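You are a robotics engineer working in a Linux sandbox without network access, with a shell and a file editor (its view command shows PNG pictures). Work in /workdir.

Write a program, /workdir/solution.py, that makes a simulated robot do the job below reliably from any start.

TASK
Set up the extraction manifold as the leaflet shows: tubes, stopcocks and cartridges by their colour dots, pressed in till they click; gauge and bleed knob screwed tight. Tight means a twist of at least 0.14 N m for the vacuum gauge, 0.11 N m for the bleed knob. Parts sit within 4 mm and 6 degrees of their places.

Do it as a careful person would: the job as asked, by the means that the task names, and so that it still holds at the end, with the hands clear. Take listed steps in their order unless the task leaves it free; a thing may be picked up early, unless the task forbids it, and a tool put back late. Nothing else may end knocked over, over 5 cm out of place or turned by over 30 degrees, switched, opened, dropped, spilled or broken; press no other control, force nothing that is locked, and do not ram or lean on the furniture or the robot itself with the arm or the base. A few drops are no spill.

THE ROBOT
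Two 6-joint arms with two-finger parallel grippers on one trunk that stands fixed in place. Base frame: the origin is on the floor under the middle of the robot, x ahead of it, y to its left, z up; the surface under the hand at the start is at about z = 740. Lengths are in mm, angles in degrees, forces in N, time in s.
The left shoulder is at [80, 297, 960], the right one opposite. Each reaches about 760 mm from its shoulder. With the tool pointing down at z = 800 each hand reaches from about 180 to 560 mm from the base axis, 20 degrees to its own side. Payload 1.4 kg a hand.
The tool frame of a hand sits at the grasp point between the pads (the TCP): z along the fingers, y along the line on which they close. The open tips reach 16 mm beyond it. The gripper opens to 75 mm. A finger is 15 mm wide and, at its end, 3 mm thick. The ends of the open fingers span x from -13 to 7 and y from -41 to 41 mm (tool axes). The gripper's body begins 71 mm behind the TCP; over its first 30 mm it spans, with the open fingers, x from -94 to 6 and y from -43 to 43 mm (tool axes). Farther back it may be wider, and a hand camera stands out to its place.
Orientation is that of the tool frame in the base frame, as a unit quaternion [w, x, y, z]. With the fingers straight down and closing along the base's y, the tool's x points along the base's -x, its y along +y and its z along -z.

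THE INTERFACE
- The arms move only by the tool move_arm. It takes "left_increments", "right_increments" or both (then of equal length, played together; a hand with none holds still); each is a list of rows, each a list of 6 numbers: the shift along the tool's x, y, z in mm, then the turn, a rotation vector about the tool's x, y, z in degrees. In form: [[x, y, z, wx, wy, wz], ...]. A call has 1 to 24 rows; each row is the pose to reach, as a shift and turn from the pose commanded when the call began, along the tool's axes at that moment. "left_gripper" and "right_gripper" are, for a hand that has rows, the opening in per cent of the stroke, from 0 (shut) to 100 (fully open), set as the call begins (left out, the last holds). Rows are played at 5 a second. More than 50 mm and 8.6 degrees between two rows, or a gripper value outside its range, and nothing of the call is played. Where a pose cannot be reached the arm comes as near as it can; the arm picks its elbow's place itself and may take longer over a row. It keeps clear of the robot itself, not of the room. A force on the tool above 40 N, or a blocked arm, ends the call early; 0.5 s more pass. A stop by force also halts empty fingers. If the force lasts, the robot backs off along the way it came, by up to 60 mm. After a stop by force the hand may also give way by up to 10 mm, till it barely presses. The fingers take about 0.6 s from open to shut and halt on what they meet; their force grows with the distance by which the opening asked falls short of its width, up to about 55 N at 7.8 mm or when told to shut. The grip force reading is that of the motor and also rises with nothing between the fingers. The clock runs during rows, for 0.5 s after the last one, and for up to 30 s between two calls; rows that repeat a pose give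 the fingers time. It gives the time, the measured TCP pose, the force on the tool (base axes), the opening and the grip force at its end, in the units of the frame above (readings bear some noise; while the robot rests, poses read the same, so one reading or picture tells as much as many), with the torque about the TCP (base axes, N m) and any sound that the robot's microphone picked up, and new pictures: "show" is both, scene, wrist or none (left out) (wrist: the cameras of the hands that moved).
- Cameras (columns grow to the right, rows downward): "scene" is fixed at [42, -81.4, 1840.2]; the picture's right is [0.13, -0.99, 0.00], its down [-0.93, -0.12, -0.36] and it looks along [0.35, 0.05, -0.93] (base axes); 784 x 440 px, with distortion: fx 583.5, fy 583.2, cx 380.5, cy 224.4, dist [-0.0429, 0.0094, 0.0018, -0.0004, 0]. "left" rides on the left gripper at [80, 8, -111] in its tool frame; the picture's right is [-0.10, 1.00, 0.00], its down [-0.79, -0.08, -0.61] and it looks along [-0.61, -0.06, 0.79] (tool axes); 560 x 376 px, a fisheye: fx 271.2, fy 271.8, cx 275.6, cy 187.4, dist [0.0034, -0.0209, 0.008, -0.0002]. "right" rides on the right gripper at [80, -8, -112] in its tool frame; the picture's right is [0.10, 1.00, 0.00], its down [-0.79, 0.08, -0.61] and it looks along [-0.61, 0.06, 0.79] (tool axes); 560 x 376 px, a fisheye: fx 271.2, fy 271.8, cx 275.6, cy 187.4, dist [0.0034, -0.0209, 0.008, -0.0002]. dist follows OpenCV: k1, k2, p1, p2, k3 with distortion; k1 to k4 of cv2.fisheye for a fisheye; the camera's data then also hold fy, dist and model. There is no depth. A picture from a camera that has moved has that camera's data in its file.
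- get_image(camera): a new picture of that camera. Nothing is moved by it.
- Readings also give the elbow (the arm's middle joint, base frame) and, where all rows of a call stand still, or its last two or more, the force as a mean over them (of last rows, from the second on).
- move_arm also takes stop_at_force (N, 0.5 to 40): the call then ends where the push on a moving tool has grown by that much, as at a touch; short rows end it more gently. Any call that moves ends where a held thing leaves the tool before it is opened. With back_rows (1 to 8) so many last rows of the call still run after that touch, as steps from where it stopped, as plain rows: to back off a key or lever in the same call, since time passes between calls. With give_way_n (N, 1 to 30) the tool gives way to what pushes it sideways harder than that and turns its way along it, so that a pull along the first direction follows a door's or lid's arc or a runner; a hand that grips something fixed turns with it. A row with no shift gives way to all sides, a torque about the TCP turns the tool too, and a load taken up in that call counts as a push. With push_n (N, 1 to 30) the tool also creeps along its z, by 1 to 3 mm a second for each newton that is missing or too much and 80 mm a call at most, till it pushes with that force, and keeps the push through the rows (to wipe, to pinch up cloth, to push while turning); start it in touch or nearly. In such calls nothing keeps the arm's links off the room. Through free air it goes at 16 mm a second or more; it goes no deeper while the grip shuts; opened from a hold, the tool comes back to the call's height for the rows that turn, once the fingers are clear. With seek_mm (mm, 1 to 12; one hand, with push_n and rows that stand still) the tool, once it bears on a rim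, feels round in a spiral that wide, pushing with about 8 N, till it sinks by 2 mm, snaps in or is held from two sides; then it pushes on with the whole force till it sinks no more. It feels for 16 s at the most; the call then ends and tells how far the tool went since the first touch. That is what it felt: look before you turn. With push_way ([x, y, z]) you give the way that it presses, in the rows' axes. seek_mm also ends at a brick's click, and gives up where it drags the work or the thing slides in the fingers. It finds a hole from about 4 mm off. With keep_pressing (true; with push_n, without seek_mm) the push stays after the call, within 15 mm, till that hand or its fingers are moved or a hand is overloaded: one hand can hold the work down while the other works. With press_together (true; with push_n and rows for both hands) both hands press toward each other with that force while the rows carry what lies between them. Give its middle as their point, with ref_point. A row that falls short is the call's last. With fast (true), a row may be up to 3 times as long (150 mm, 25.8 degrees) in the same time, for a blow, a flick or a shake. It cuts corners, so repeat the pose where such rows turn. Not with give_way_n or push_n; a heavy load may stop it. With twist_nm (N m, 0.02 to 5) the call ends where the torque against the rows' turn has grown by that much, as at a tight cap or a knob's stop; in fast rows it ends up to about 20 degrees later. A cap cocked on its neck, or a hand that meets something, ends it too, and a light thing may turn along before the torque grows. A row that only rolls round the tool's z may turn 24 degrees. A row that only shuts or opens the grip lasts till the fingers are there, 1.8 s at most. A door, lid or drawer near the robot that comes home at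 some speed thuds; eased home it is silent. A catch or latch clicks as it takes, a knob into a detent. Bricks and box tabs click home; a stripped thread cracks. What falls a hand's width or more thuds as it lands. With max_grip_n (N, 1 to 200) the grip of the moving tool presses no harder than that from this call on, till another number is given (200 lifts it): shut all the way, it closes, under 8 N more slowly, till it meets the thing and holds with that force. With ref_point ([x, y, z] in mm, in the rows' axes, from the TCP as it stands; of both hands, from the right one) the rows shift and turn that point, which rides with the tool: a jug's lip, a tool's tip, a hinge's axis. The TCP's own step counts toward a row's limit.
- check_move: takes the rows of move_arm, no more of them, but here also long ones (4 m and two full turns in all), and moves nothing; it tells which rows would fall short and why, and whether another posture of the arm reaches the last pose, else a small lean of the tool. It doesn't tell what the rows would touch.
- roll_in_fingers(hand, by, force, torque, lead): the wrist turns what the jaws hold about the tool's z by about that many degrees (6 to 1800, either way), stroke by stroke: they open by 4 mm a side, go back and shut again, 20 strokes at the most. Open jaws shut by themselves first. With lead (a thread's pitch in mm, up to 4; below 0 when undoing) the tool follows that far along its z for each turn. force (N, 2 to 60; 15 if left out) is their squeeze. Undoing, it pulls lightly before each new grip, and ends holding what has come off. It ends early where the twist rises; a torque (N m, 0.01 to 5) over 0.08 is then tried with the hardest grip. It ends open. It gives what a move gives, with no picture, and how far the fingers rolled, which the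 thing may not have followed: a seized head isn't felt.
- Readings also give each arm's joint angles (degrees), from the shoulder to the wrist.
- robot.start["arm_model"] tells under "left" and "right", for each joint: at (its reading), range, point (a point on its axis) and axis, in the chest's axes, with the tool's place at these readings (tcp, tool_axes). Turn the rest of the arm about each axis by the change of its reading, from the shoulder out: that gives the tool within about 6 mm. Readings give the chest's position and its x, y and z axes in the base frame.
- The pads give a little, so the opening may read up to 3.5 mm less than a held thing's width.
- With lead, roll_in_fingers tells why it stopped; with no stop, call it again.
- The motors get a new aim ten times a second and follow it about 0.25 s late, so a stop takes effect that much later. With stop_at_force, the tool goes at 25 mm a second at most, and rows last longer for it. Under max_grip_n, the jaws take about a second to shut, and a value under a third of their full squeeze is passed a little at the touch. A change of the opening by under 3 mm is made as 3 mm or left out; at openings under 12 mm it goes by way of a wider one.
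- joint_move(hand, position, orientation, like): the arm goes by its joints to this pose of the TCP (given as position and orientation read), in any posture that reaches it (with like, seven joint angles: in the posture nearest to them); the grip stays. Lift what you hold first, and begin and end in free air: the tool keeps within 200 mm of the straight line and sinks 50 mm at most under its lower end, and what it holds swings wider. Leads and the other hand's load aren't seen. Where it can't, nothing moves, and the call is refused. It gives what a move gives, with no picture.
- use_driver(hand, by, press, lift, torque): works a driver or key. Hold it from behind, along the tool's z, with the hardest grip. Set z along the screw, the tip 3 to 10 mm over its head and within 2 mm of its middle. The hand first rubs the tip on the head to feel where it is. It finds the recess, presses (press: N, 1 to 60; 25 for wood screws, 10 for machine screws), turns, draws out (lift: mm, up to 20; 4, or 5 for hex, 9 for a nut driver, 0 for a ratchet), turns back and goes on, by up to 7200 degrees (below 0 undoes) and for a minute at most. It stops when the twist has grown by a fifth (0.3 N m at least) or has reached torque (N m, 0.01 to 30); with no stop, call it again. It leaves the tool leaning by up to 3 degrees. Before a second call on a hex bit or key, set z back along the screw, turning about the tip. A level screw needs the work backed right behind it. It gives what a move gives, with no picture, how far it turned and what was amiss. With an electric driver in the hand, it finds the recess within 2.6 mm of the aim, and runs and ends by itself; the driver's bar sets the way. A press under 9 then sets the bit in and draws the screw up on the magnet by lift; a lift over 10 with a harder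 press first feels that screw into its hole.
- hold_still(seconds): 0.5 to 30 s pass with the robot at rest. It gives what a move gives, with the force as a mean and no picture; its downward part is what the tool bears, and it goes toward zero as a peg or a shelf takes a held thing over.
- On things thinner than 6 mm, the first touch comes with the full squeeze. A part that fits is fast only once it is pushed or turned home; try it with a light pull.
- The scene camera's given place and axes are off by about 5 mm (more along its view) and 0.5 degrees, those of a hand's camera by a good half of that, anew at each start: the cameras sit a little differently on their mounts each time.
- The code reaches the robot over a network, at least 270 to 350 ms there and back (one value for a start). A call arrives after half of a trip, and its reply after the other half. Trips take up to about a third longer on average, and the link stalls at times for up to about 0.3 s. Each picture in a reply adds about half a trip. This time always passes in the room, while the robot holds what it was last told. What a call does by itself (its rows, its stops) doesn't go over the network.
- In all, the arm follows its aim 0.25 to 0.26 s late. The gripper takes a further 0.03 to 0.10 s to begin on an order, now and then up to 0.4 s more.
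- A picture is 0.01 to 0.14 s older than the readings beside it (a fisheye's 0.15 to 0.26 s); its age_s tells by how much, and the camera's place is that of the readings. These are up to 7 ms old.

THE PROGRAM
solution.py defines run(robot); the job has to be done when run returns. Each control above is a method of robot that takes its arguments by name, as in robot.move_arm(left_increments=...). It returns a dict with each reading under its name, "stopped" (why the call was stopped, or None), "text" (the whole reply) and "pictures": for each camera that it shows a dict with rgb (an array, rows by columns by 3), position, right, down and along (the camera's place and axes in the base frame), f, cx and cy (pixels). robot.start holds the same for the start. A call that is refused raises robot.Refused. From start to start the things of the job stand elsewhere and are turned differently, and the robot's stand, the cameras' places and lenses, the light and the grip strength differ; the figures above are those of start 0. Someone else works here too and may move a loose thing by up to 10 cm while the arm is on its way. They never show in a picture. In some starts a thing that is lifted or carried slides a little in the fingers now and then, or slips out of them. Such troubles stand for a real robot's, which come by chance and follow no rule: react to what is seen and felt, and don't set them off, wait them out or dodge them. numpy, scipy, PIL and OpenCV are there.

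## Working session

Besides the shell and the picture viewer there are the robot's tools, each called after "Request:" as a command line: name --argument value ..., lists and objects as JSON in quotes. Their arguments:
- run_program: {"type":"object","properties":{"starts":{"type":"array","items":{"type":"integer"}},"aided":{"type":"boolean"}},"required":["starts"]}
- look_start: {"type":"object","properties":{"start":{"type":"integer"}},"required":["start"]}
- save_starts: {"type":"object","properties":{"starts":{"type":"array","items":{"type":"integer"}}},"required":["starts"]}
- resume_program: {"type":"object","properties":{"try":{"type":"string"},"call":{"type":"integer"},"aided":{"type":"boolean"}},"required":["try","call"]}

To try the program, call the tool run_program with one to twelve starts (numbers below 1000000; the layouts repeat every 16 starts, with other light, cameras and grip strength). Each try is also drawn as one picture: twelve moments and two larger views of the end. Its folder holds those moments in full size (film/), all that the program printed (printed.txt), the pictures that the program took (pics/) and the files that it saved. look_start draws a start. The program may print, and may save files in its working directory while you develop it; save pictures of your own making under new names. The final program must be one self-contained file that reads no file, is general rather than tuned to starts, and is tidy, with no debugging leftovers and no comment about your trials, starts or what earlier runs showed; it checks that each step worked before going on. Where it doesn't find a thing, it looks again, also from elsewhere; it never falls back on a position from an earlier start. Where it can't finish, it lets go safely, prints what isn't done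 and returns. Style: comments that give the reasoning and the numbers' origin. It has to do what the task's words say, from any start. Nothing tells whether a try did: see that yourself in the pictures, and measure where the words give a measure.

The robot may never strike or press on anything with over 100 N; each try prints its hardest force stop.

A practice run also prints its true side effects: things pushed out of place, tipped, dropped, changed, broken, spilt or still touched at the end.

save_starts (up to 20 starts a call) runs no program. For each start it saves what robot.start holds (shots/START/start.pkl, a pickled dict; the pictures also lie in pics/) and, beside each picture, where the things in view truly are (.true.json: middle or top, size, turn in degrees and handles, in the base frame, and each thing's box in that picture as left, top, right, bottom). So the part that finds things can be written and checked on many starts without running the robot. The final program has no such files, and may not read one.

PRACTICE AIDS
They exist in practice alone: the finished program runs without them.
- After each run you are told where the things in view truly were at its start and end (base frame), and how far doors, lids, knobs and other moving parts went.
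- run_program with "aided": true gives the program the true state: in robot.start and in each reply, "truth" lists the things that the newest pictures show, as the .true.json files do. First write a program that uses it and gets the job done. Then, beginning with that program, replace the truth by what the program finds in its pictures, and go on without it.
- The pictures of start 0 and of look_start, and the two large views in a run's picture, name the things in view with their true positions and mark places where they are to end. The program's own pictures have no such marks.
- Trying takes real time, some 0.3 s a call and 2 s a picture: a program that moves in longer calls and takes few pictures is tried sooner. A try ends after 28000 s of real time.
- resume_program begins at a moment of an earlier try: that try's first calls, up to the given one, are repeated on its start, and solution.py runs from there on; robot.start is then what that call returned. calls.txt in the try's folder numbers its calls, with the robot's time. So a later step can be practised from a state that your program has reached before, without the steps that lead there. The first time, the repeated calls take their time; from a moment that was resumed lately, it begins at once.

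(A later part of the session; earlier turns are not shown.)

```bash
cd /workdir; cat src/i_hands.py; cat src/b_things.py
```

```text
# ---------------------------------------------------------------- taking and placing

# Where to try next if a part misses its hole: across and along the closing line. Across comes
# first, as only that way can a part have shifted between the pads.
ASIDE = ((0, 0), (0, 0), (1.5, 0), (-1.5, 0), (0, 1.5), (0, -1.5), (3, 0), (-3, 0), (4.5, 0), (-4.5, 0))


class Handler(Scout):
    """Takes things and puts them down, each time aiming from a picture taken just before."""

    def lower(self, arm, T, step):
        """Go down to a pose or till something bears; friction can fake a light touch, so it is tried twice."""
        for force in (6, 11):
            if arm.line(T, step, stop_at_force=force) or arm.place()[2, 3] < T[2, 3] + 6.5:
                return

    def approach(self, arm, site, frame_, opening):
        """Bring the open fingers round a thing."""
        thing = site.thing

        def at(height):
            return raised(thing.pose @ frame_, height)

        self.travel(arm, at(site.hover(frame_)), opening)
        self.confirm(arm, thing)
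        if max(apart(site.at, thing.pose)) > 6:
            raise Trouble(f'the {thing.name} is not quite where it seemed')
        if site.hover(frame_) > 36:
            arm.line(at(site.hover(frame_) - 9), 4)
        arm.line(at(18), 6)
        if thing.seat is None:
            self.confirm(arm, thing)
        self.lower(arm, at(0), 4)
        if apart(arm.place(), at(0))[0] > 7:
            thing.astray = thing.seat is None
            raise Trouble(f'the fingers do not get round the {thing.name}')

    def seize(self, arm, site, number):
        thing, table = site.thing, site.table
        frame_, width, span = table.frame[number], table.width[number], table.span[number]
        opening = site.opening(arm.hand, frame_, span)
        self.approach(arm, site, frame_, opening)
        # The pads bring a thing into the middle and square it to themselves; the rest of a miss stays.
        miss = to_row(inverse(arm.place()) @ thing.pose @ frame_) * (1, 0, 1, 0, 1, 0)
        arm.grip(0, max_grip_n=200)
        if not width - PAD_GIVE < arm.gap < span + 2.5:
            thing.astray = thing.seat is None or arm.gap < width
            arm.grip(opening)
            raise Trouble(f'the fingers missed the {thing.name}')
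        if thing is self.world.lid:
            frame_ = table.frame[table.key == table.key[number]][0]
        arm.take(thing, from_row(miss) @ inverse(frame_), width, span)

    def put(self, arm, site):
        """Set the held thing into a site and let go of it."""
        thing, planned, spin = arm.load, None, None

        def at(height):
            return raised(site.place() @ spin @ inverse(arm.hold), height)

        for across, along in ASIDE:
            # A thing that has slid far in the fingers needs another pose of the hand.
            for _ in range(2):
                if planned is None or max(apart(planned, arm.hold)) > 6:
                    planned, (cost, spin) = arm.hold, site.spin_for(arm.hand, arm.hold, arm.span)
                    if np.isinf(cost):
                        raise Trouble(f'the {thing.name} lies badly in the hand')
                    self.travel(arm, at(site.lift))
                    if site.seat is self.world.tray or site.twist:
                        self.confirm(arm, site.seat)
                    else:
                        self.match(arm.view(), [site.seat])
            arm.line(at(site.depth + 12), 3.5)
            self.match(arm.view(), [site.seat])
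            # One try has failed by now, and the foot of a long part that no picture explains can be anywhere.
            if arm.doubts > 2 and thing.kind in ('tube', 'cartridge'):
                raise Trouble(f'the {thing.name} has shifted in the hand')
            closing = unit(at(0)[:3, 1] * (1, 1, 0))
            aside = across * np.cross(closing, EZ) + along * closing
            aim = pose(aside) @ at(0)
            # Near full stretch a small turn of the tool is a large one of the elbow, which overshoots.
            if site.seat is self.world.lid and apart(aim, arm.place())[1] < 2.5:
                aim = pose(aside - self.offset(arm, site)) @ arm.place()
            # Short steps use up the joints' friction before the part meets the rim.
            for height in (5.5, 3, 2.5, 2):
                arm.line(raised(aim, site.depth + height), 2, stop_at_force=8)
                if height < 4 and np.hypot(*(self.offset(arm, site) - aside)[:2]) < 0.6:
                    break
            if site.seat is self.world.lid:
                arm.line(raised(aim, site.depth - 4), 1.5)
                seated = self.click_home(arm, site)
            else:
                self.lower(arm, raised(aim, 0 if site.slide else -4), 2 if site.depth < 30 else 4.5)
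                seated = self.offset(arm, site)[2] < max(3.5, site.depth / 6)
            if seated and (not site.twist or self.start_thread(arm, site)):
                self.release(arm, site, spun(2, -site.twist) @ spin)
                return
            rise = site.depth + 14 - self.offset(arm, site)[2]
            if rise < 2 and not seated:
                raise Trouble(f'something is in the way of the {thing.name}')
            arm.line(raised(arm.place(), rise), 5, trust=0)
        raise Trouble(f'the {thing.name} does not go in')

    def offset(self, arm, site):
        """How far the foot of the thing in the hand is from its place."""
        return (arm.place() @ arm.hold - site.place())[:3, 3]

    def start_thread(self, arm, site):
        """Press a valve part into its hole and turn it a little. True if it then holds against a light pull."""
        arm.press(8)
        arm.relax()
        turned = arm.place() @ arm.hold @ spun(2, -site.twist) @ inverse(arm.hold)
        arm.line(raised(turned, -0.5), 12, trust=0)
        arm.line(raised(turned, 9), 1.5, trust=0, stop_at_force=7)
        return (arm.place() - turned)[2, 3] < 4.5 and arm.line(turned, 2, trust=0)

    def click_home(self, arm, site):
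        """Press a part into its socket till it snaps. False if it has missed the socket.

        One that is in but does not snap stays there: pulling it out would lift the lid.
        """
        part, rim = arm.load, site.depth - 2.5
        # The fits take up to 25 N, and friction in the joints eats some 6 N of what is asked.
        for most in (32, 41):
            # A cartridge is tight from the start; the other parts drop most of the way.
            part.done = arm.press(most, np.inf if part.kind == 'cartridge' else site.place()[2, 3] + rim)
            offset = self.offset(arm, site)
            if part.done or np.hypot(*offset[:2]) > 4.5 or not -4 < offset[2] < rim:
                return part.done
        return True

    def release(self, arm, site, spin):
        thing = arm.load
        frame_ = spin @ inverse(arm.hold)
        arm.relax()
        if site.seat is None:
            site.local = pose(self.offset(arm, site) * (1, 1, 0)) @ site.local
        arm.load = thing.holder = None
        self.settle(thing, site, spin)
        arm.grip(site.opening(arm.hand, frame_, arm.span))
        arm.line(raised(arm.place(), site.hover(frame_)))

    def set_down(self, arm):
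        """Get rid of a held thing where it can be taken anew: in a free hole, or else on the bench."""
        thing = arm.load
        for find in (free_holes, free_spots):
            sites = find(self.world, thing)
            costs = [site.spin_for(arm.hand, arm.hold, arm.span)[0] for site in sites]
            for k in np.argsort(costs)[:2]:
                if arm.load and np.isfinite(costs[k]):
                    with contextlib.suppress(Trouble):
                        self.put(arm, sites[k])
        if arm.load:
            self.let_go(arm)

    def let_go(self, arm):
        """Lower a held thing, leaning as it does, onto the most open spot in reach."""
        thing, room, now = arm.load, bench_room(self.world, arm.load), pose(axes=arm.place()[:3, :3])
        points = skin(thing.solids(now @ arm.hold))[:, :3]
        height = BENCH + 30 - min(points[:, 2].min(), -12)
        spots = [spun(2, swing, shoulder(arm.hand) * (1, 1, 0)) @ spun(2, yaw, (radius, 0, height))
                 for swing in range(-72, 73, 8) for radius in (280, 350, 420) for yaw in range(0, 360, 20)]
        spot = min(spots, key=lambda T: strain(posture(arm.hand, T @ now)) + 600 / max(room(apply(T, points)).min(), 1))
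        self.travel(arm, spot @ now)
        self.lower(arm, raised(spot @ now, -36), 3)
        arm.relax()
        arm.lose()
        arm.grip(STROKE)
        arm.withdraw()

    def fetch(self, site):
        """Get a small thing out of an awkward place with any pinch, and put it where it can be taken properly."""
        hand, frame_, opening = rough_grip(site)
        arm, thing = self.arms[hand], site.thing
        self.approach(arm, site, frame_, opening)
        arm.grip(0, max_grip_n=25)
        if arm.gap < 3:
            thing.astray = True
            arm.grip(opening)
            raise Trouble(f'the fingers missed the {thing.name}')
        # It may still turn between the pads, so only nearly shut fingers mean that it is lost.
        arm.take(thing, inverse(frame_), PAD_GIVE + 3, opening)
        arm.withdraw()
        self.let_go(arm)

    def drag(self, site):
        """Pull the lid along the bench toward where it can be lifted."""
        pull = best_drag(self.world, site)
        if pull is None:
            raise Impasse('the lid is out of reach')
        hand, frame_, hook, shift = pull
        arm, opening = self.arms[hand], 60 if hook else 32
        self.approach(arm, site, frame_, opening)
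        if not hook:
            arm.grip(0, max_grip_n=30)
        # The soft wrist is set against the lid's friction of about 2 N, and a hook is kept down.
        start, force = arm.place(), 2 * unit(shift) - 1.0 * hook * EZ
        count = int(np.linalg.norm(shift) / 7) + 1
        arm.follow([straining(hand, pose(shift * k / count) @ start, force * min(1, k / 3), 16 * EZ)
                    for k in range(1, count + 1)], 0, stop_at_force=18)
        arm.relax()
        self.world.put(site.thing, pose((arm.place() - start)[:3, 3] * (1, 1, 0)) @ site.thing.pose)
        site.thing.astray = True
        arm.grip(opening)
        arm.withdraw()

    def recover(self, thing, sites):
        """Get back to empty hands and a known place for the thing."""
        for arm in self.arms.values():
            arm.withdraw()
            if arm.load:
                self.set_down(arm)
        self.catch_up()
        if thing.astray:
            self.relocate(thing, sites)

    def bring(self, thing, goals):
        """Carry a thing to one of the sites that `goals` gives, with as many stops and new tries as it needs."""
        sites, reason = goals(), 'it takes too many stops'
        for _ in range(10):
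            try:
                self.recover(thing, sites)
                local = thing.pose if thing.seat is None else inverse(thing.seat.pose) @ thing.pose
                start, ends = Site(self.world, thing, thing.seat, local, thing.depth), goals()
                if not ends:
                    return
                leg = route(self.world, start, ends)
                if leg:
                    hand, number, end = leg
                    arm, sites = self.arms[hand], [start, end]
                    self.seize(arm, start, number)
                    arm.line(raised(arm.place(), start.lift))
                    self.put(arm, end)
                    if end in ends:
                        return
                    # A stopcock that was held by the very tips may have turned, so it is looked at again.
                    thing.astray = thing.kind == 'stopcock' and not start.table.firm[number]
                elif thing is self.world.lid and start.own.high[:, 2].max() < BENCH + LID_TOP + 5:
                    self.drag(start)
                elif thing.kind in RESTS and thing.seat is None:
                    self.fetch(start)
                else:
                    raise Impasse(f'no hand can bring the {thing.name} to its place')
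            except Impasse:
                raise
            except Trouble as trouble:
                reason = trouble
                self.world.mishaps += [arm.place() for arm in self.arms.values()]
        raise Impasse(f'gave up on the {thing.name}: {reason}')
# ---------------------------------------------------------------- the kit

# Frames: x runs from the red dot to the grey one, dots and levers face -y, z = 0 is the foot.
# The sizes were measured on the kit with the cameras.
COLOURS = ('red', 'yellow', 'green', 'blue', 'purple')
PORTS = dict(zip(COLOURS + ('grey',), 36 * (np.arange(6) - 2.5)))
TANK_FLOOR, TANK_RIM, BLOCK_TOP, RACK_TOP, LID_UNDER, LID_TOP, TRAY_TOP = 10, 122, 32, 60, 20, 42, 30
LID_HEIGHT = 104
VALVE_HOLES = {'gauge': (-32, -93.3), 'knob': (32, -93.3)}
# Rows of the tray: their y, the height of a part's foot in them, and the radius of their holes.
TRAY_ROWS = {'tube': (48, 4, 8.8), 'cartridge': (0, 4, 8.8), 'stopcock': (-48, 22, 2.6)}
TRAY_X = 42 * (np.arange(6) - 2.5)
# The coloured band of a part: its radius, and the heights between which it lies.
BANDS = {'tube': (8.1, 78.2, 96), 'cartridge': (7.8, 44.4, 64), 'stopcock': (5.9, 26, 34.7)}
# Parts that are the same at any spin about their axis.
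SPINNING = ('tube', 'cartridge', 'plug', 'gauge', 'knob')


def tank_shape():
    teal, centre = np.array(TINTS['teal']), (0, -79.7)
    edges = [frame(118.3, 45.2, TANK_RIM, teal, skyline=False), frame(111, 38, TANK_RIM, -teal, skyline=False),
             frame(56.3, 34.6, BLOCK_TOP, LIGHT, centre, step=7), skirt(56.3, 34.6, 1, LIGHT, centre, (EX, -EX, -EY)),
             ring((*VALVE_HOLES['gauge'], BLOCK_TOP), 6.5, -LIGHT), ring((*VALVE_HOLES['knob'], BLOCK_TOP), 4, -LIGHT)]
    glass = [block((-118.3, 118.3), y, (0, TANK_RIM)) for y in ((-45.2, -38), (38, 45.2))]
    glass += [block(x, (-45.2, 45.2), (0, TANK_RIM)) for x in ((-118.3, -111), (111, 118.3))]
    solids = [block((-56.3, 56.3), (-114.3, -45), (0, BLOCK_TOP)), block((56, 86), (-85, -74), (10, 22))]
    return edges, solids, glass


def rack_shape():
    edges = [frame(109, 36.3, RACK_TOP, LIGHT), skirt(109, 36.3, 0, LIGHT, sides=(EX, -EX))]
    for colour, x in PORTS.items():
        edges += [ring((x, -24.2, RACK_TOP), 6.7, TINTS[colour], 10), ring((x, 0, RACK_TOP), 8.5, -LIGHT, 10)]
    return edges, [block((-109, 109), (-36, 36), (0, RACK_TOP)), block((-3, 3), (-15, 15), (RACK_TOP, 108))], []


def lid_shape():
    edges = [frame(122, 48, 30, LIGHT), skirt(122, 48, LID_UNDER, LIGHT), frame(109, 12.2, LID_TOP, (-0.6, -0.6, 1.3))]
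    for colour, x in PORTS.items():
        edges += [ring((x, -29.2, 30), 7.6, TINTS[colour], 10), ring((x, 0, LID_TOP), 2.8, -LIGHT, 8)]
    solids = [block((-122, 122), (-48, 48), (LID_UNDER, 30)), block((-109, 109), (-12, 12), (30, LID_TOP))]
    return edges, solids, [block((-109, 109), (-36, 36), (0, LID_UNDER))]


def tray_shape():
    return [frame(128, 70, TRAY_TOP, LIGHT, skyline=False)], [block((-128, 128), (-70, 70), (0, TRAY_TOP))], []


def stand_shape():
    edges = [frame(65, 28, 15, LIGHT, skyline=False, step=7), ring((-32, 0, 15), 7, -LIGHT), ring((32, 0, 15), 4.4, -LIGHT)]
    return edges, [block((-65, 65), (-28, 28), (0, 15))], []


def leaflet_shape():
    sheet = spun(0, 60, (0, 0, 3))
    edges = [line((-211, 0, 0), (211, 0, 0), EY, LIGHT)]
    edges += [line((x, 0, 0), (x, 150, 0), -np.sign(x) * EX, LIGHT) for x in (-211, 211)]
    board = block((-211, 211), (0, 350), (-30, 0))
    return [moved(sheet, np.vstack(edges))], [(sheet @ board[0], *board[1:]), block((-211, 211), (0, 160), (0, 6))], []


def tube_shape(colour=None):
    edges = [barrel(8.1, 40, 100, LIGHT, '-f'), barrel(8.1, 8, 40, LIGHT, '--')]
    if colour:
        edges.append(barrel(*BANDS['tube'], TINTS[colour]))
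    return edges, [], [rod(8, 0, 100)]


def cartridge_shape(colour=None):
    edges = [barrel(10.5, 72.5, 74, LIGHT, '-f', 1), barrel(7.7, 11, 44, LIGHT, '--', 5), barrel(1.9, 0, 6, LIGHT, 'f-')]
    if colour:
        edges.append(barrel(*BANDS['cartridge'], TINTS[colour]))
    return edges, [rod(7.8, 9, 73), rod(10.5, 72.5, 74), rod(2, 0, 9)], []


def stopcock_shape(colour=None):
    edges = [ring((0, 0, 35), 2.7, -LIGHT, 8)]
    if colour:
        edges += [barrel(*BANDS['stopcock'], TINTS[colour], 'bf', 2), posts(1.5, 2, 10, 26, TINTS[colour], (0, -12))]
    return edges, [rod(6, 8, 35), rod(2, 0, 8), block((-3.5, 3.5), (-15, 0), (10, 25))], []


def luer_outline():
    """The stem and body of a stopcock or the plug, which only stand out away from the pale tray and lid."""
    return either(np.vstack([barrel(2, 0, 7, LIGHT, 'f-'), barrel(5.8, 8, 26, LIGHT, 'f-', 4)]))


def plug_shape():
    return [ring((0, 0, 26), 5.7, LIGHT), barrel(5.7, 8, 25, -LIGHT, 'b-', 2)], [rod(5.7, 8, 26), rod(2, 0, 8)], []


def gauge_shape():
    edges = [ring((0, 0, 39.6), 20.6, LIGHT, 36), either(barrel(20.7, 18.1, 40, LIGHT, 'ff')), near_rim(20.3, 18.6, -EZ),
             barrel(5.5, 0, 10, TINTS['brass'], 'f-'), barrel(9.3, 9.2, 18, TINTS['brass'], 'f-')]
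    return edges, [rod(21, 18, 40), rod(9, 10, 18), rod(5.5, 0, 10)], []


def knob_shape():
    edges = [barrel(12.9, 13.4, 28.4, TINTS['orange'], 'ff'), barrel(3.6, 0, 9.7, TINTS['brass'], 'f-', 2),
             barrel(7, 9.7, 13.4, TINTS['brass'], '--', 1), ring((0, 0, 9.7), 7, (-1, 0.7, 0.3), 14, -EZ),
             near_rim(12.7, 28.4, EZ), near_rim(12.7, 13.4, -EZ)]
    return edges, [rod(13, 14, 28), rod(3.6, 0, 14)], []


SHAPES = dict(tank=tank_shape, rack=rack_shape, lid=lid_shape, tray=tray_shape, stand=stand_shape,
              leaflet=leaflet_shape, tube=tube_shape, cartridge=cartridge_shape, stopcock=stopcock_shape,
              plug=plug_shape, gauge=gauge_shape, knob=knob_shape)
# Stubby parts have much the same outline in several poses, so their colours have to tell how they lie:
# each surface with its colour (None for the part's own), the merit of showing it, and the cost of not.
COATS = {'gauge': [(coat(5.5, 0, 16), 'brass', 20, 8), (coat(21, 18, 40, 11), 'dull', 0, 100)],
         'knob': [(coat(3.6, 0, 12), 'brass', 15, 4), (coat(13, 14, 28, 7), 'orange', 0, 20)],
         'stopcock': [(coat(5.9, 26, 35), None, 0, 20), (line((0, -13, 11), (0, -13, 25), EY, NONE, 2, least=-1), None, 5, 8)]}


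def on_side(radius, middle, slant=0.0):
    return spun(1, 90 - slant, (0, 0, radius)) @ pose((0, 0, -middle))


# The ways in which a thing can rest on the bench; those not named only stand.
RESTS = {'gauge': [pose(), on_side(21, 29), spun(1, 180, (0, 0, 40)), on_side(22.8, 29, 40)],
         'knob': [pose(), on_side(13, 21), spun(1, 180, (0, 0, 28)), on_side(14.7, 21, 33)],
         'cartridge': [on_side(9.1, 41, 2.5)], 'tube': [on_side(8, 50)],
         'stopcock': [on_side(6, 21) @ spun(2, roll) for roll in (6, 174)], 'plug': [on_side(5.7, 17)]}
# One that fell or was pushed may also have landed on its end, or lean on something.
ON_END = {'cartridge': [pose(), spun(1, 180, (0, 0, 74))], 'tube': [pose()], 'stopcock': [pose()], 'plug': [pose()]}
PROPPED = {'gauge': [on_side(23, 29, slant) for slant in (-22, 22)], 'knob': [on_side(14, 21, -22)],
           'cartridge': [on_side(height, 41, slant) for height, slant in ((18, -20), (18, 20), (30, 43), (38, 65))],
           'tube': [on_side(height, 50, slant) for height, slant in ((22, -18), (22, 18), (38, 40), (47, 58), (50, 73))],
           'stopcock': [on_side(11, 21, slant) @ spun(2, roll) for slant in (-20, 20) for roll in (6, 174)],
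           'plug': [on_side(9, 17, slant) for slant in (-20, 20)]}


class Thing:
    """A part of the kit and what is known of it."""

    def __init__(self, kind, colour=None):
        self.kind = kind
        self.pose = None
        self.seat, self.depth = None, 0.0
        self.holder, self.missed = None, 0
        self.astray = self.vouched = self.done = False
        self.paint(colour)

    def paint(self, colour):
        self.colour = colour
        self.name = f'{colour} {self.kind}' if colour else self.kind
        edges, self.opaque, self.clear = SHAPES[self.kind](*[colour] * (self.kind in TRAY_ROWS))
        self.edges = np.vstack(edges)

    def solids(self, at=None, clear=True):
        at = self.pose if at is None else at
        return [(at @ T, half, rounded) for T, half, rounded in self.opaque + self.clear * clear]

    def is_round(self):
        """Whether it stands so that turning it on the bench changes nothing."""
        return self.kind in SPINNING and abs(self.pose[2, 2]) > 0.9

    def rests(self, at):
        """Whether this is a pose in which it lies on the bench."""
        ways = RESTS.get(self.kind, [pose()]) + ON_END.get(self.kind, [])
        return any(np.abs(at[2] - raised(rest, BENCH)[2]).max() < 1e-3 for rest in ways)

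    def marks(self):
        """Points of the thing by whose colour it can be picked out of a picture."""
        if self.kind in ('rack', 'lid'):
            y, z = (-24.2, RACK_TOP) if self.kind == 'rack' else (-29.2, 30)
            return [((PORTS[colour], y, z), colour) for colour in COLOURS]
        if self.kind in BANDS:
            return [((0, 0, np.mean(BANDS[self.kind][1:])), self.colour)]
        return dict(tank=[((0, -41.6, TANK_RIM), 'teal'), ((0, 41.6, TANK_RIM), 'teal')],
                    tray=[((105, 20, TRAY_TOP), 'pale')], stand=[((0, 0, 15), 'pale')],
                    leaflet=[((0, 5, 12), 'pale')], plug=[((0, 0, 17), 'pale')],
                    gauge=[((0, 0, 36), 'pale'), ((0, 0, 8), 'yellow')], knob=[((0, 0, 21), 'orange')])[self.kind]
```

```bash
cd /workdir; cat src/f_plan.py
```

```text
# ---------------------------------------------------------------- planning grips

# Round parts: the width between the pads, the width to open for, and places to hold them: the
# height in the part, how far beyond the TCP it lies (the tips end at 16), and a cost.
ROUND_GRIPS = {'tube': (16, 16, ((90, 7, 0), (93, 9, 1), (70, 5, 2), (88, 11, 3), (50, 11, 4), (75, 13, 6))),
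               'cartridge': (15.6, 21, ((45, 6, 0), (36, 8, 1), (70, 4, 4), (45, 11, 3), (58, 11, 4), (25, 11, 4),
                                        (45, 13, 6), (68, 13, 7))),
               'stopcock': (12, 12, ((29, 7, 0), (31, 11, 3), (32, 13, 6), (31, 14.5, 8), (31, 16, 11))),
               'plug': (11.4, 11.4, ((20, 9, 0), (21, 12, 3), (17, 14, 6), (17, 16, 9))),
               'gauge': (42, 42, ((30, 4, 0), (30, 9, 1), (37, 4, 2), (34, 11, 3))),
               'knob': (26, 26, ((22, 8, 0), (25, 9, 1), (22, 11, 2), (18, 11, 3)))}
# The fingers open by twice the hand's usual miss on each side, at the least.
SLACK = 3.0
# Costs rank plans by their risk: an easy carry has about 7, and a stop on the way adds this much.
STOPOVER = 12.0


@functools.cache
def grips(kind):
    """All grips on a kind of thing, each with the tool's pose in the thing's frame.

    Grips that end in the same hold share their key: those that differ by a spin of a round thing,
    and those that are tilted against the lid's bar, which squares itself to the pads.
    """
    if kind == 'rack':
        rows = [(azimuth, lean, 0, 0, 97, 4, width, width + 8, 8 * (width > 6) + abs(lean - 15) / 30)
                for azimuth, width in ((90, 6), (270, 6), (0, 30), (180, 30)) for lean in range(-60, 76, 5)]
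    elif kind == 'lid':
        rows = [(azimuth, lean, tilt, x, 32 + tip_drop(lean, 9) + 0.28 * abs(tilt), 9, 24, 34 - abs(tilt) / 2.5,
                 (x / 12) ** 2 + abs(lean) / 15 + abs(tilt))
                for azimuth in (0, 180) for lean in range(-20, 56, 5) for x in (0, -12, 12, -24, 24) for tilt in (0, -7, 7, -14, 14)]
    else:
        width, span, places = ROUND_GRIPS[kind]
        # A stopcock has ten flats, and may turn in the fingers unless two of them meet the pads.
        rows = [(azimuth, lean, tilt, 0, height, beyond, width, span + abs(tilt) / 3,
                 cost + min(abs(lean - 20) / 15, 4) + abs(tilt) / 4)
                for lean in range(-180, 180, 5) for height, beyond, cost in places
                for tilt in (range(-30, 31, 10) if kind in VALVE_HOLES and abs(lean) < 75
                             else (0, -13, 13) if kind in ('tube', 'cartridge') and beyond > 12 else [0])
                for azimuth in range(0, 360, 36 if kind == 'stopcock' else 10)]
    azimuth, lean, tilt, x, height, beyond, width, span, cost = np.array(rows, float).T
    axes = turn(2, azimuth) @ turn(0, tilt) @ turn(1, 180 - lean)
    key = np.arange(len(rows)) // (36 if kind in SPINNING else 5 if kind == 'lid' else 1)
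    return SimpleNamespace(frame=pose(np.column_stack([x, 0 * x, height]), axes) @ pose(np.outer(-beyond, EZ)),
                           lean=lean, tilt=tilt, height=height, firm=beyond <= 12, width=width, span=span, cost=cost, key=key)


def tip_drop(lean, beyond):
    """How far the tips' lowest corner is under a point on the tool's axis."""
    return 7.5 * abs(np.sin(np.radians(lean))) + (16 - beyond) * np.cos(np.radians(lean))


def clearance(hand, joints, gap, solids, load=None, within=25.0):
    """How far the arm, and the balls of its load in the tool's frame, are from the solids."""
    frames = links(hand, joints)
    parts = [(frames[6], part) for part in (*hand_balls(hand, round(gap)), load) if part is not None]
    for T, part in parts + [(frames[k], part) for k, part in ARM_BALLS.items()]:
        gaps = solids.distance(apply(T, part[:, :3]), max(within, 0) + part[:, 3].max() + 1)
        within = min(within, (gaps - part[:, 3]).min())
    return within


def rough_clearance(hand, poses, gaps, solids):
    """The same for many tool poses at once, from the hand's corners alone."""
    corners = [(7.5, 2.7, 16), (-7, 2.7, 16), (7.5, 13, -24), (-39, 13, -24), (-23, 6.5, -4), (-58, 26, -47), (7.5, 26, -47)]
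    fixed = [(x, y, z, 3) for x in (-94, -44, 6) for y in (-43, 0, 43) for z in (-62, -92) if x == -94 or y and z == -62]
    fixed = np.array(fixed + [(-OFFSET, 0, -180, 38), (84, -8 * SIDE[hand], -117, 26)])
    fingers = corners + np.outer(gaps / 2, EY)[:, None]
    points = np.concatenate([fingers, fingers * (1, -1, 1), np.tile(fixed[:, :3], (len(poses), 1, 1))], 1)
    points = points @ poses[:, :3, :3].transpose(0, 2, 1) + poses[:, None, :3, 3]
    radii = np.r_[np.zeros(2 * len(corners)), fixed[:, 3]]
    return np.min([(solids.distance(points[:, some].reshape(-1, 3), 8 + radii[some].max()).reshape(len(poses), -1)
                    - radii[some]).min(1) for some in (radii < 5, radii > 5)], 0).clip(max=8)


def strain(joints):
    """A cost for postures near the joints' ends; the last 8 degrees may be needed to make up for the arm's error."""
    twisted, left = np.abs(joints[..., 5]) + np.abs(joints[..., 4] - 90), leeway(joints)
    return (4 * np.maximum(0, 1 - left / 20) ** 2 + np.maximum(0, 8 - left)).sum(-1) + twisted / 60


def tightness(room):
    return 20 / (np.maximum(room, -1.9) + 2)


class Site:
    """A pose in which a thing is taken or put, and the grips that a hand can use there.

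    The pose is given in the frame of the seat, if there is one; the thing sits `depth` deep in it.
    With `slide` it is let go so much higher, and goes the rest of the way down its hole by itself.
    """

    def __init__(self, world, thing, seat, local, depth=0.0, slide=0):
        self.thing, self.seat, self.slide = thing, seat, slide
        self.local, self.depth = raised(local, slide), depth - slide
        self.at, self.lift = self.place(), max(depth + 15, 30)
        self.others, self.own = world.obstacles([thing]), Solids(thing.solids(self.at))
        self.table, self.bad_luck, self.guesses, self.checked = grips(thing.kind), world.bad_luck, {}, {}
        self.usable = self.table.firm | (seat is not world.lid)
        # A valve part is turned by so much before it is let go of, so the hand needs room for that.
        self.twist = 20 * (seat is world.tank and thing.kind in VALVE_HOLES)
        if thing is world.lid and self.at[2, 2] > 0.997:
            self.usable = self.table.tilt == 0

    def place(self):
        return self.local if self.seat is None else self.seat.pose @ self.local

    def hover(self, frame):
        """The height over a grip from which the tips are well above the thing."""
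        return max(self.lift, self.own.high[:, 2].max() + 14 - apply(self.at @ frame, (0, 0, 16))[2])

    def awkward(self, poses):
        return 8 * np.abs(poses[..., 2, 1]) + self.bad_luck(poses)

    def guess(self, hand):
        """A hopeful cost of each grip, from the joints and the hand's corners."""
        if hand not in self.guesses:
            _, slope, rise = (self.at[2, :3] @ self.table.frame[:, :3, :3]).T
            some = np.flatnonzero((rise < -0.25) & (np.abs(slope) < 0.52) & self.usable)
            poses = self.at @ self.table.frame[some]
            low, high = posture(hand, poses), posture(hand, raised(poses, self.lift))
            able = np.minimum(leeway(low), leeway(high)).min(1) > 3
            some, costs = some[able], np.full(len(slope), np.inf)
            if len(some):
                room = rough_clearance(hand, poses[able], self.table.span[some] + 2 * SLACK, self.others)
                costs[some] = (np.where(room > 0.8, tightness(room), np.inf) + strain(low[able]) + strain(high[able]) / 2
                               + self.awkward(poses[able]) + self.table.cost[some] / 2)
            costs = costs.reshape(self.table.key[-1] + 1, -1)
            self.guesses[hand] = np.maximum(costs, np.roll(costs, self.twist // 10, 1))
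        return self.guesses[hand]

    def cost(self, hand, frame, gap, least=0.8):
        """The cost of the open hand's way straight down to a grip; endless if it has less room than asked."""
        heights = [height for height in (0, 8, 18, 30, 50, 75, 100) if height < self.hover(frame) - 4]
        way = posture(hand, pose(np.outer(heights + [self.hover(frame)], EZ)) @ self.at @ frame)
        room = 8.0 if leeway(way).min() > 1.5 + least else -np.inf
        for joints in way:
            if room < least or clearance(hand, joints, gap, self.own, within=2) < least:
                return np.inf
            room = clearance(hand, joints, gap, self.others, within=room)
        cost = tightness(room) + strain(way[0]) + strain(way[-1]) / 2 + self.awkward(self.at @ frame)
        if self.seat is None:
            eye = apply(links(hand, way[-1])[6], camera_place(hand))
            cost += 3 * screened((self.own.low.min(0) + self.own.high.max(0))[None] / 2, eye, self.others, -2, 25)[0]
        elif self.seat.kind == 'lid':
            # A hand that leans far has the lid beyond its picture's border, and its wrist is too soft to press with 30 N.
            T = self.at @ frame
            shown = (apply(inverse(T) @ self.seat.pose, self.seat.edges[::8, POINT])[:, 0] < camera_place(hand)[0] - 20).mean()
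            softness = max(np.divide(apart(T, straining(hand, T, -30 * EZ, inverse(frame)[:3, 3])), OVERREACH))
            cost += 10 * max(0, 0.25 - shown) + 12 * max(0, softness - 1)
        return cost if room >= least else np.inf

    def best(self, hand, key):
        """The cost and number of the best grip with this key."""
        if (hand, key) not in self.checked:
            guesses, best = self.guess(hand)[key], (np.inf, 0)
            for k in np.argsort(guesses)[:8]:
                if guesses[k] < best[0] - 0.5:
                    number = key * len(guesses) + k
                    cost = self.cost(hand, self.table.frame[number], self.table.span[number] + 2 * SLACK)
                    best = min(best, (cost + self.table.cost[number] / 2, number))
            self.checked[hand, key] = best
        return self.checked[hand, key]

    def opening(self, hand, frame, span):
        """As wide as the fingers can open here without coming much nearer to anything."""
        narrow = self.cost(hand, frame, span + 2 * SLACK, -1.5)
        wider = [span + 2 * slack for slack in (8, 6, 4.5)]
        return next((gap for gap in wider if self.cost(hand, frame, gap, -1.5) < narrow + 0.7), span + 2 * SLACK)

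    def spin_for(self, hand, hold, span):
        """The cost and the spin of the best way to put the thing here as it now lies in the hand."""
        spins = spun(2, np.arange(0, 360 if self.thing.kind in SPINNING else 1, 5.0))
        poses = self.at @ spins @ inverse(hold)
        joints, gap, best = posture(hand, poses), span + 2 * SLACK, (np.inf, 0)
        guesses = (tightness(rough_clearance(hand, poses, np.full(len(poses), gap), self.others)) + 1.5 * strain(joints)
                   + self.awkward(poses) + np.where(leeway(joints).min(1) > 0, 0, np.inf))
        guesses = np.maximum(guesses, np.roll(guesses, self.twist // 5))
        for k in np.argsort(guesses):
            if guesses[k] < best[0] - 0.3:
                best = min(best, (max(self.cost(hand, spins[j] @ inverse(hold), gap, -1.5) for j in {k, k - self.twist // 5}), k))
        return best[0], spins[best[1]]


def transfer(start, end):
    """The best way to carry a thing from one site to another in one grip: cost, hand, grip's number."""
    guesses = np.array([start.guess(hand).min(1) + end.guess(hand).min(1) for hand in HANDS])
    best = np.inf, HANDS[0], 0
    for count, cell in enumerate(np.argsort(guesses, axis=None)[:120]):
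        # The longer the search has gone on, the more a grip must promise to be worth a check.
        if guesses.flat[cell] >= best[0] - count / 8:
            break
        hand, key = HANDS[cell // guesses.shape[1]], cell % guesses.shape[1]
        cost, number = start.best(hand, key)
        if cost < best[0]:
            best = min(best, (cost + end.best(hand, key)[0], hand, number))
    return best


def rough_grip(site):
    """Any pinch at all of a small thing that no proper grip reaches: hand, tool's pose in the thing, opening."""
    solids, ranked = site.thing.solids(site.at), []
    azimuth, lean, tilt, aside, beyond = np.array(list(itertools.product(
        range(0, 360, 10), range(-45, 76, 8), range(-40, 41, 10), (0, -4, 4), (5, 9, 13))), float).T
    axes, middle = turn(2, azimuth) @ turn(0, tilt) @ turn(1, 180 - lean), solids[0][0][:3, 3]
    reach = axes[:, :, 1] @ (skin(solids)[:, :3] - middle).T
    gaps = np.minimum(np.ptp(reach, axis=1) + 2 * SLACK, STROKE)
    poses = pose(middle) @ pose(axes=axes) @ pose(np.column_stack([aside, (reach.min(1) + reach.max(1)) / 2, -beyond]))
    # Closing pads turn a thing square to themselves, unless they meet it nearly end on.
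    costs = 12 * (axes[:, :, 1] @ site.at[:3, 2]) ** 2 + np.abs(aside) + beyond ** 2 / 20 + site.awkward(poses)
    for hand in HANDS:
        joints = posture(hand, poses)
        some = np.flatnonzero(np.minimum(leeway(joints), leeway(posture(hand, raised(poses, site.lift)))).min(1) > 2)
        room = rough_clearance(hand, poses[some], gaps[some], site.others) if len(some) else np.zeros(0)
        ranked += [(cost, hand, k) for cost, k, free in zip(costs[some] + tightness(room) + strain(joints[some]), some, room) if free > 0]
    for _, hand, k in sorted(ranked)[:1500]:
        if np.isfinite(site.cost(hand, inverse(site.at) @ poses[k], gaps[k], 0)):
            return hand, inverse(site.at) @ poses[k], gaps[k]
    raise Impasse(f'no hand gets at the {site.thing.name}')


def best_stroke(site):
    """The grip from which a hand turns a valve part farthest: hand, tool's pose in the part, angle."""
    table, ranked = site.table, []
    usable = (table.lean % 10 == 0) & (np.abs(table.lean - 15) < 50) & (table.tilt == 0)
    for hand, key in itertools.product(HANDS, np.unique(table.key[usable & np.isin(table.height, (25, 30))])):
        costs, frames = site.guess(hand)[key].copy(), table.frame[table.key == key]
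        gap = table.span[table.key == key][0] + 2 * SLACK
        for k in np.flatnonzero(np.isfinite(costs)):
            if clearance(hand, posture(hand, site.at @ frames[k]), gap, site.others, within=5) < 3.5:
                costs[k] = np.inf
        for k in np.flatnonzero(np.isfinite(costs)):
            worst = np.maximum.accumulate(costs[k - np.arange(15)])
            # Gripping and letting go take as long as turning by 60 degrees and back.
            merits = 100 * np.arange(15) / (np.arange(15) + 6) - 1.5 * worst - 20 * frames[k][2, 0] ** 2
            ranked.append((merits.max(), hand, frames[k], gap, 10 * merits.argmax()))
    for _, hand, frame_, gap, angle in sorted(ranked, key=lambda entry: -entry[0]):
        if angle >= 20 and np.isfinite([site.cost(hand, spun(2, -a) @ frame_, gap) for a in (0, angle)]).all():
            return hand, frame_, angle
    raise Trouble(f'no hand can turn the {site.thing.name}')


# ---------------------------------------------------------------- planning ways

# All joints but the first, with the hand drawn in and high over everything on the bench.
TUCKED = (5, 100, 55, 90, 0)


def cheapest_chain(costs, true_cost, rounds):
    """The cheapest chain from node 0 to node 1. The costs are hopes: only promising legs are checked."""
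    checked = set()
    for _ in range(rounds):
        before = dijkstra(costs, indices=1, return_predecessors=True)[1]
        if before[0] < 0:
            break
        chain = [0]
        while chain[-1] != 1:
            chain.append(before[chain[-1]])
        fresh = [leg for leg in zip(chain, chain[1:]) if leg not in checked]
        if not fresh:
            return chain
        for leg in fresh:
            checked.add(leg)
            costs[leg] = costs[leg[::-1]] = true_cost(*leg)
            if np.isinf(costs[leg]):
                break
    return None


def bench_room(world, thing):
    """A function that tells how far points of the bench are from other things and from its edges."""
    cells = np.stack(np.meshgrid(np.arange(*AREA[0], 4.0), np.arange(*AREA[1], 4.0), BENCH, indexing='ij'), -1)[:, :, 0]
    solids = Solids([s for t in world.placed([thing]) for s in t.solids()])
    room = np.min([solids.distance(cells.reshape(-1, 3) + height * EZ, 70) for height in (5, 25)], 0)
    # The bench is known to reach a little beyond where things stood on it.
    inside = np.minimum(cells[..., :2] - world.borders[0], world.borders[1] - cells[..., :2]).min(-1)
    room = np.minimum(room.reshape(cells.shape[:2]), np.minimum(inside + 40, cells[..., 0] - 195))

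    def lookup(points):
        index = np.clip(np.rint((points[..., :2] - cells[0, 0, :2]) / 4).astype(int), 0, np.array(room.shape) - 1)
        return room[index[..., 0], index[..., 1]]

    return lookup


def footprint(thing, at):
    points = skin(thing.solids(at))[:, :2]
    return points[np.unique(np.rint(points / 12), axis=0, return_index=True)[1]]


def free_holes(world, thing):
    """Sites in the tray's holes in which nothing else stands.

    The rack's holes count only for a tube that fell: one that is pulled out tends to lift the rack.
    """
    rows = {'tube': ('tube', 'cartridge'), 'cartridge': ('tube', 'cartridge'), 'stopcock': ('stopcock',), 'plug': ('stopcock',)}
    holes = [(world.tray, (x, *TRAY_ROWS[row][:2]), TRAY_TOP) for row in rows.get(thing.kind, ())
             for x in TRAY_X[:5 + (row == 'stopcock')]]
    holes += [(world.rack, (x, 0, 4), RACK_TOP) for x in PORTS.values() if thing.kind == 'tube' and thing.astray]
    taken = np.array([t.pose[:3, 3] for t in world.placed([thing])])
    return [Site(world, thing, seat, spun(2, angle, place), rim - place[2]) for seat, place, rim in holes
            if np.linalg.norm(taken - apply(seat.pose, place), axis=1).min() > 10
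            for angle in ([0] if thing.kind in SPINNING else range(0, 360, 90))]


def free_spots(world, thing):
    """Sites on the open bench: handy for the one arm, for the other, for both, and near the thing."""
    room, sites = bench_room(world, thing), []
    spots = np.stack(np.meshgrid(np.arange(220, 600, 15.0), np.arange(-600, 600, 15.0), BENCH), -1).reshape(-1, 3)
    awkward = [np.abs(np.linalg.norm((spots - shoulder(hand))[:, :2], axis=1) - 360) for hand in HANDS]
    wishes = awkward + [2 * np.maximum(*awkward), np.minimum(*awkward) + np.linalg.norm(spots - thing.pose[:3, 3], axis=1)]
    for rest in RESTS.get(thing.kind, [pose()])[:2]:
        for angle in [0] if thing.kind in SPINNING and rest[2, 2] > 0.9 else range(0, 360, 30):
            free = room(spots[:, None, :2] + footprint(thing, spun(2, angle) @ rest)).min(1)
            for k in {np.argmin(wish + np.abs(spots[:, 1]) / 10 + 3000 / np.maximum(free, 0.1)) for wish in wishes}:
                if free[k] > 12:
                    sites.append(Site(world, thing, None, spun(2, angle, spots[k]) @ rest))
    return sites


def route(world, start, goals):
    """The first leg of the best chain of carries to one of the goals: hand, grip's number, site."""
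    legs = {}

    def true_cost(a, b):
        if b != 1 and (a, b) not in legs:
            legs[a, b] = transfer(sites[a], sites[b])
        return costs[a, b] if b == 1 else legs[a, b][0] + STOPOVER

    # Node 1 stands for all goals. Stopovers are only looked at if no single carry is good enough.
    for stopovers in (False, True):
        sites = [start, start] + goals
        if stopovers:
            sites += free_holes(world, start.thing) + (free_spots(world, start.thing) if start.seat is None else [])
        guesses = np.array([np.concatenate([site.guess(hand).min(1) for hand in HANDS]) for site in sites])
        costs = np.array([(guesses + row).min(1) for row in guesses]) + STOPOVER
        costs[1] = costs[:, 1] = [1 + site.slide / 4 if site in goals else np.inf for site in sites]
        chain = cheapest_chain(costs, true_cost, 40)
        if chain and (stopovers or legs[0, chain[1]][0] < STOPOVER + 10):
            return *legs[0, chain[1]][1:], sites[chain[1]]
    return None


def drag_grips():
    """Ways to pull the lid along the bench: the tool's pose in the lid, whether it hooks, a cost."""
    for azimuth, x, lean, tilt in itertools.product((0, 180), (0, -45, 45, -95, 95), range(-20, 51, 10), (0, -12, 12, -22, 22)):
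        axes = turn(2, azimuth) @ turn(0, tilt) @ turn(1, 180 - lean)
        place = x, 0, 31.5 + tip_drop(lean, 9) + 0.28 * abs(tilt)
        yield pose(place, axes) @ pose((0, 0, -9)), False, abs(x) / 30 + abs(lean) / 15 + abs(tilt) / 2
    # Open fingers hook behind the bar with the corners on the camera's side, which reaches farthest.
    for azimuth, x, lean in itertools.product((90, -90), (0, -20, 20), range(0, 56, 5)):
        corner = x, np.sign(azimuth) * (17 + 9 * np.tan(np.radians(lean))), 33
        yield tool_pose(corner, azimuth, lean) @ pose((-7.5, 0, -16)), True, 1 + abs(x) / 10 + (lean / 16) ** 2


def best_drag(world, site):
    """A straight pull that brings the lid nearest to easy reach: hand, tool's pose in it, hook, shift."""
    room, foot = bench_room(world, site.thing), footprint(site.thing, site.at)
    least = min(10, room(foot).min() - 3)
    grid = np.stack(np.meshgrid(*[np.arange(-30, 31)] * 2, 0, indexing='ij'), -1)[:, :, 0]
    shifts = 10 * grid @ site.at[:3, :3].T
    free = room(shifts[:, :, None, :2] + foot).min(2) > least
    radius = np.min([np.linalg.norm((site.at[:3, 3] + shifts - shoulder(hand))[..., :2], axis=2) for hand in HANDS], 0)
    # What is left to do from each place; a place that only leads on to a good one counts as good too.
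    left = np.where(free, np.maximum(radius - 420, 0), np.inf)
    for size in [(1, 3), (3, 1)] * 40:
        left = np.where(free, np.minimum(left, minimum_filter(left, size) + 2), np.inf)
    rays = np.arange(1, 26)[:, None] * spokes(24)[:, None]
    cells = tuple(np.rint(rays[..., k] + 30).astype(int) for k in (0, 1))
    shifts, gains, ranked = 10 * rays @ site.at[:3, :3].T, left[30, 30] - left[cells], []
    for hand, (frame_, hook, cost) in itertools.product(HANDS, drag_grips()):
        gap = 60 if hook else 32
        if leeway(posture(hand, site.at @ frame_)).min() > 3 and np.isfinite(site.cost(hand, frame_, gap, 0.5)):
            joints = posture(hand, pose(shifts) @ site.at @ frame_)
            able = free[cells] & (leeway(joints).min(2) > 3)
            if hook:
                able &= unit(rays) @ unit(frame_[:3, 0] * (1, 1, 0)) > 0.95
            # A pull that misses the lid's middle tends to turn it.
            lever = np.abs(np.cross(frame_[:3, 3], unit(rays))[..., 2])
            merits = np.where(np.logical_and.accumulate(able, 1), gains, -np.inf)
            for ray, k in enumerate(merits.argmax(1)):
                if merits[ray, k] > 3:
                    ranked.append((merits[ray, k] - 5 * cost - lever[ray, k] / 3, hand, frame_, hook, gap, shifts[ray, k]))
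    for _, hand, frame_, hook, gap, shift in sorted(ranked, key=lambda entry: -entry[0]):
        way = posture(hand, pose(np.outer(np.linspace(0, 1, 12), shift)) @ site.at @ frame_)
        if all(clearance(hand, joints, gap, site.others, within=4) > 3 for joints in way):
            return hand, frame_, hook, shift
    return None


def sweep(hand, start, end):
    """About how far the hand's outermost points go, and how far it turns, between two postures."""
    tools = [links(hand, start + (end - start) * share)[6] for share in np.linspace(0, 1, 5)]
    corners = np.array([apply(T, [(0, 0, 16), (100, 0, -120), (-90, 0, -70)]) for T in tools])
    return (4 * np.linalg.norm(np.diff(corners, axis=0), axis=2).max(),
            4 * max(apart(A, B)[1] for A, B in zip(tools, tools[1:])))


def harm_of_a_fall(world, thing, hold):
    """A function of tool poses: how bad it is if the thing falls there. Worst is high up or over the tank."""
    large = [t for t in world.placed([world.leaflet]) if t.kind not in RESTS or t.seat]
    T, half, _ = block((-118, 118), (-45, 45), (0, TANK_RIM))
    solids = Solids(FURNITURE[:2] + [s for t in large for s in t.solids()] + [(world.tank.pose @ T, half, 0)])
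    cells = np.moveaxis(np.mgrid[0:1000:8, -1000:1000:8], 0, -1)
    heights = maximum_filter(solids.top(cells) - BENCH, 7 if thing.kind in RESTS else 3)
    own = Solids(thing.solids(pose()))
    corners = apply(hold, list(itertools.product(*zip(own.low.min(0), own.high.max(0)))))

    def harm(poses):
        points = corners @ np.swapaxes(poses[..., :3, :3], -1, -2) + poses[..., None, :3, 3]
        index = np.clip(np.rint((points[..., :2] - cells[0, 0]) / 8).astype(int), 0, np.array(heights.shape) - 1)
        return 1.5 * ((points[..., 2].min(-1) - BENCH) / 100) ** 2 + heights[index[..., 0], index[..., 1]].max(-1) / 25

    return harm


def find_way(hand, start, end, gap, solids, opening=None, load=None, harm=None):
    """Postures that lead from one to the other in straight joint moves, clear of the solids.

    The shortest chain through a few postures above both ends is tried; a leg that comes too near
    to something is struck out. The margin shrinks toward the ends, to what they have themselves.
    The fingers take their new opening as the last leg begins. A load goes low over the open bench
    where it can, as a person would carry glassware.
    """
    def room(joints, gaps):
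        return min(clearance(hand, joints, some, solids, load, 50) for some in gaps)

    def spare(joints, gaps):
        place = links(hand, joints)[6][:3, 3]
        return room(joints, gaps) - min(margin, *[own - 1 + growth * np.linalg.norm(place - T[:3, 3]) for T, own in ends])

    def true_cost(a, b):
        length, share = sweep(hand, vias[a], vias[b])[0] + 1, 0.0
        while share < 1:
            gaps = [gap] if b != 1 or opening is None else [opening] + [gap] * bool(share * length < 60)
            free = spare(vias[a] + (vias[b] - vias[a]) * share, gaps)
            if free < 0:
                return np.inf
            share += max(free, 5) / length
        return costs[a, b]

    ends = [(links(hand, joints)[6], room(joints, [some])) for joints, some in ((start, gap), (end, opening or gap))]
    high, low = [np.r_[joints[0], TUCKED] for joints in (start, end)], []
    for (T, _), height, back in itertools.product(ends, (35, 70, 120, 180, 250), (0, 0.6, 1.5)):
        inward = unit((shoulder(hand) - T[:3, 3]) * (1, 1, 0))
        high.append(posture(hand, pose(height * (EZ + back * inward)) @ T))
    lowest, highest = sorted(T[2, 3] + 15 for T, _ in ends)
    for share, level, radius in itertools.product((0, 0.5, 1), (lowest, highest + 10), (80, 170)) if harm else ():
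        T = links(hand, start + (end - start) * share)[6]
        low += list(posture(hand, pose(radius * spokes(8, share) + (level - T[2, 3]) * EZ) @ T))
    random = np.random.default_rng(0)
    for nodes, margin, growth, extra in [(high + low, 22, 0.12, 0)] * bool(low) + [(high, 22, 0.12, 0), (high, 12, 0.12, 1), (high, 5, 0.02, 2)]:
        vias = np.vstack([nodes] + [nodes + random.normal(0, (6, 6, 6, 15, 15, 25), np.shape(nodes)) for _ in range(extra)])
        vias = np.vstack([start, end] + [via for via in np.clip(vias, LIMITS[:, 0] + 4, LIMITS[:, 1] - 4) if spare(via, [gap]) > 0])
        costs = np.linalg.norm((vias[:, None] - vias) * (8, 8, 7, 4, 3, 2), axis=2) + 30
        if harm:
            poses = links(hand, np.moveaxis(np.linspace(vias[:, None], vias[None], 9), -1, 0))[6]
            harms = harm(poses)
            costs += 100 + (np.linalg.norm(np.diff(poses[..., :3, 3], axis=0), axis=-1) * (harms[1:] + harms[:-1]) / 2).sum(0)
        chain = cheapest_chain(costs, true_cost, 400)
        if chain:
            return vias[chain]
    raise Trouble('there is no free way for the arm')
```

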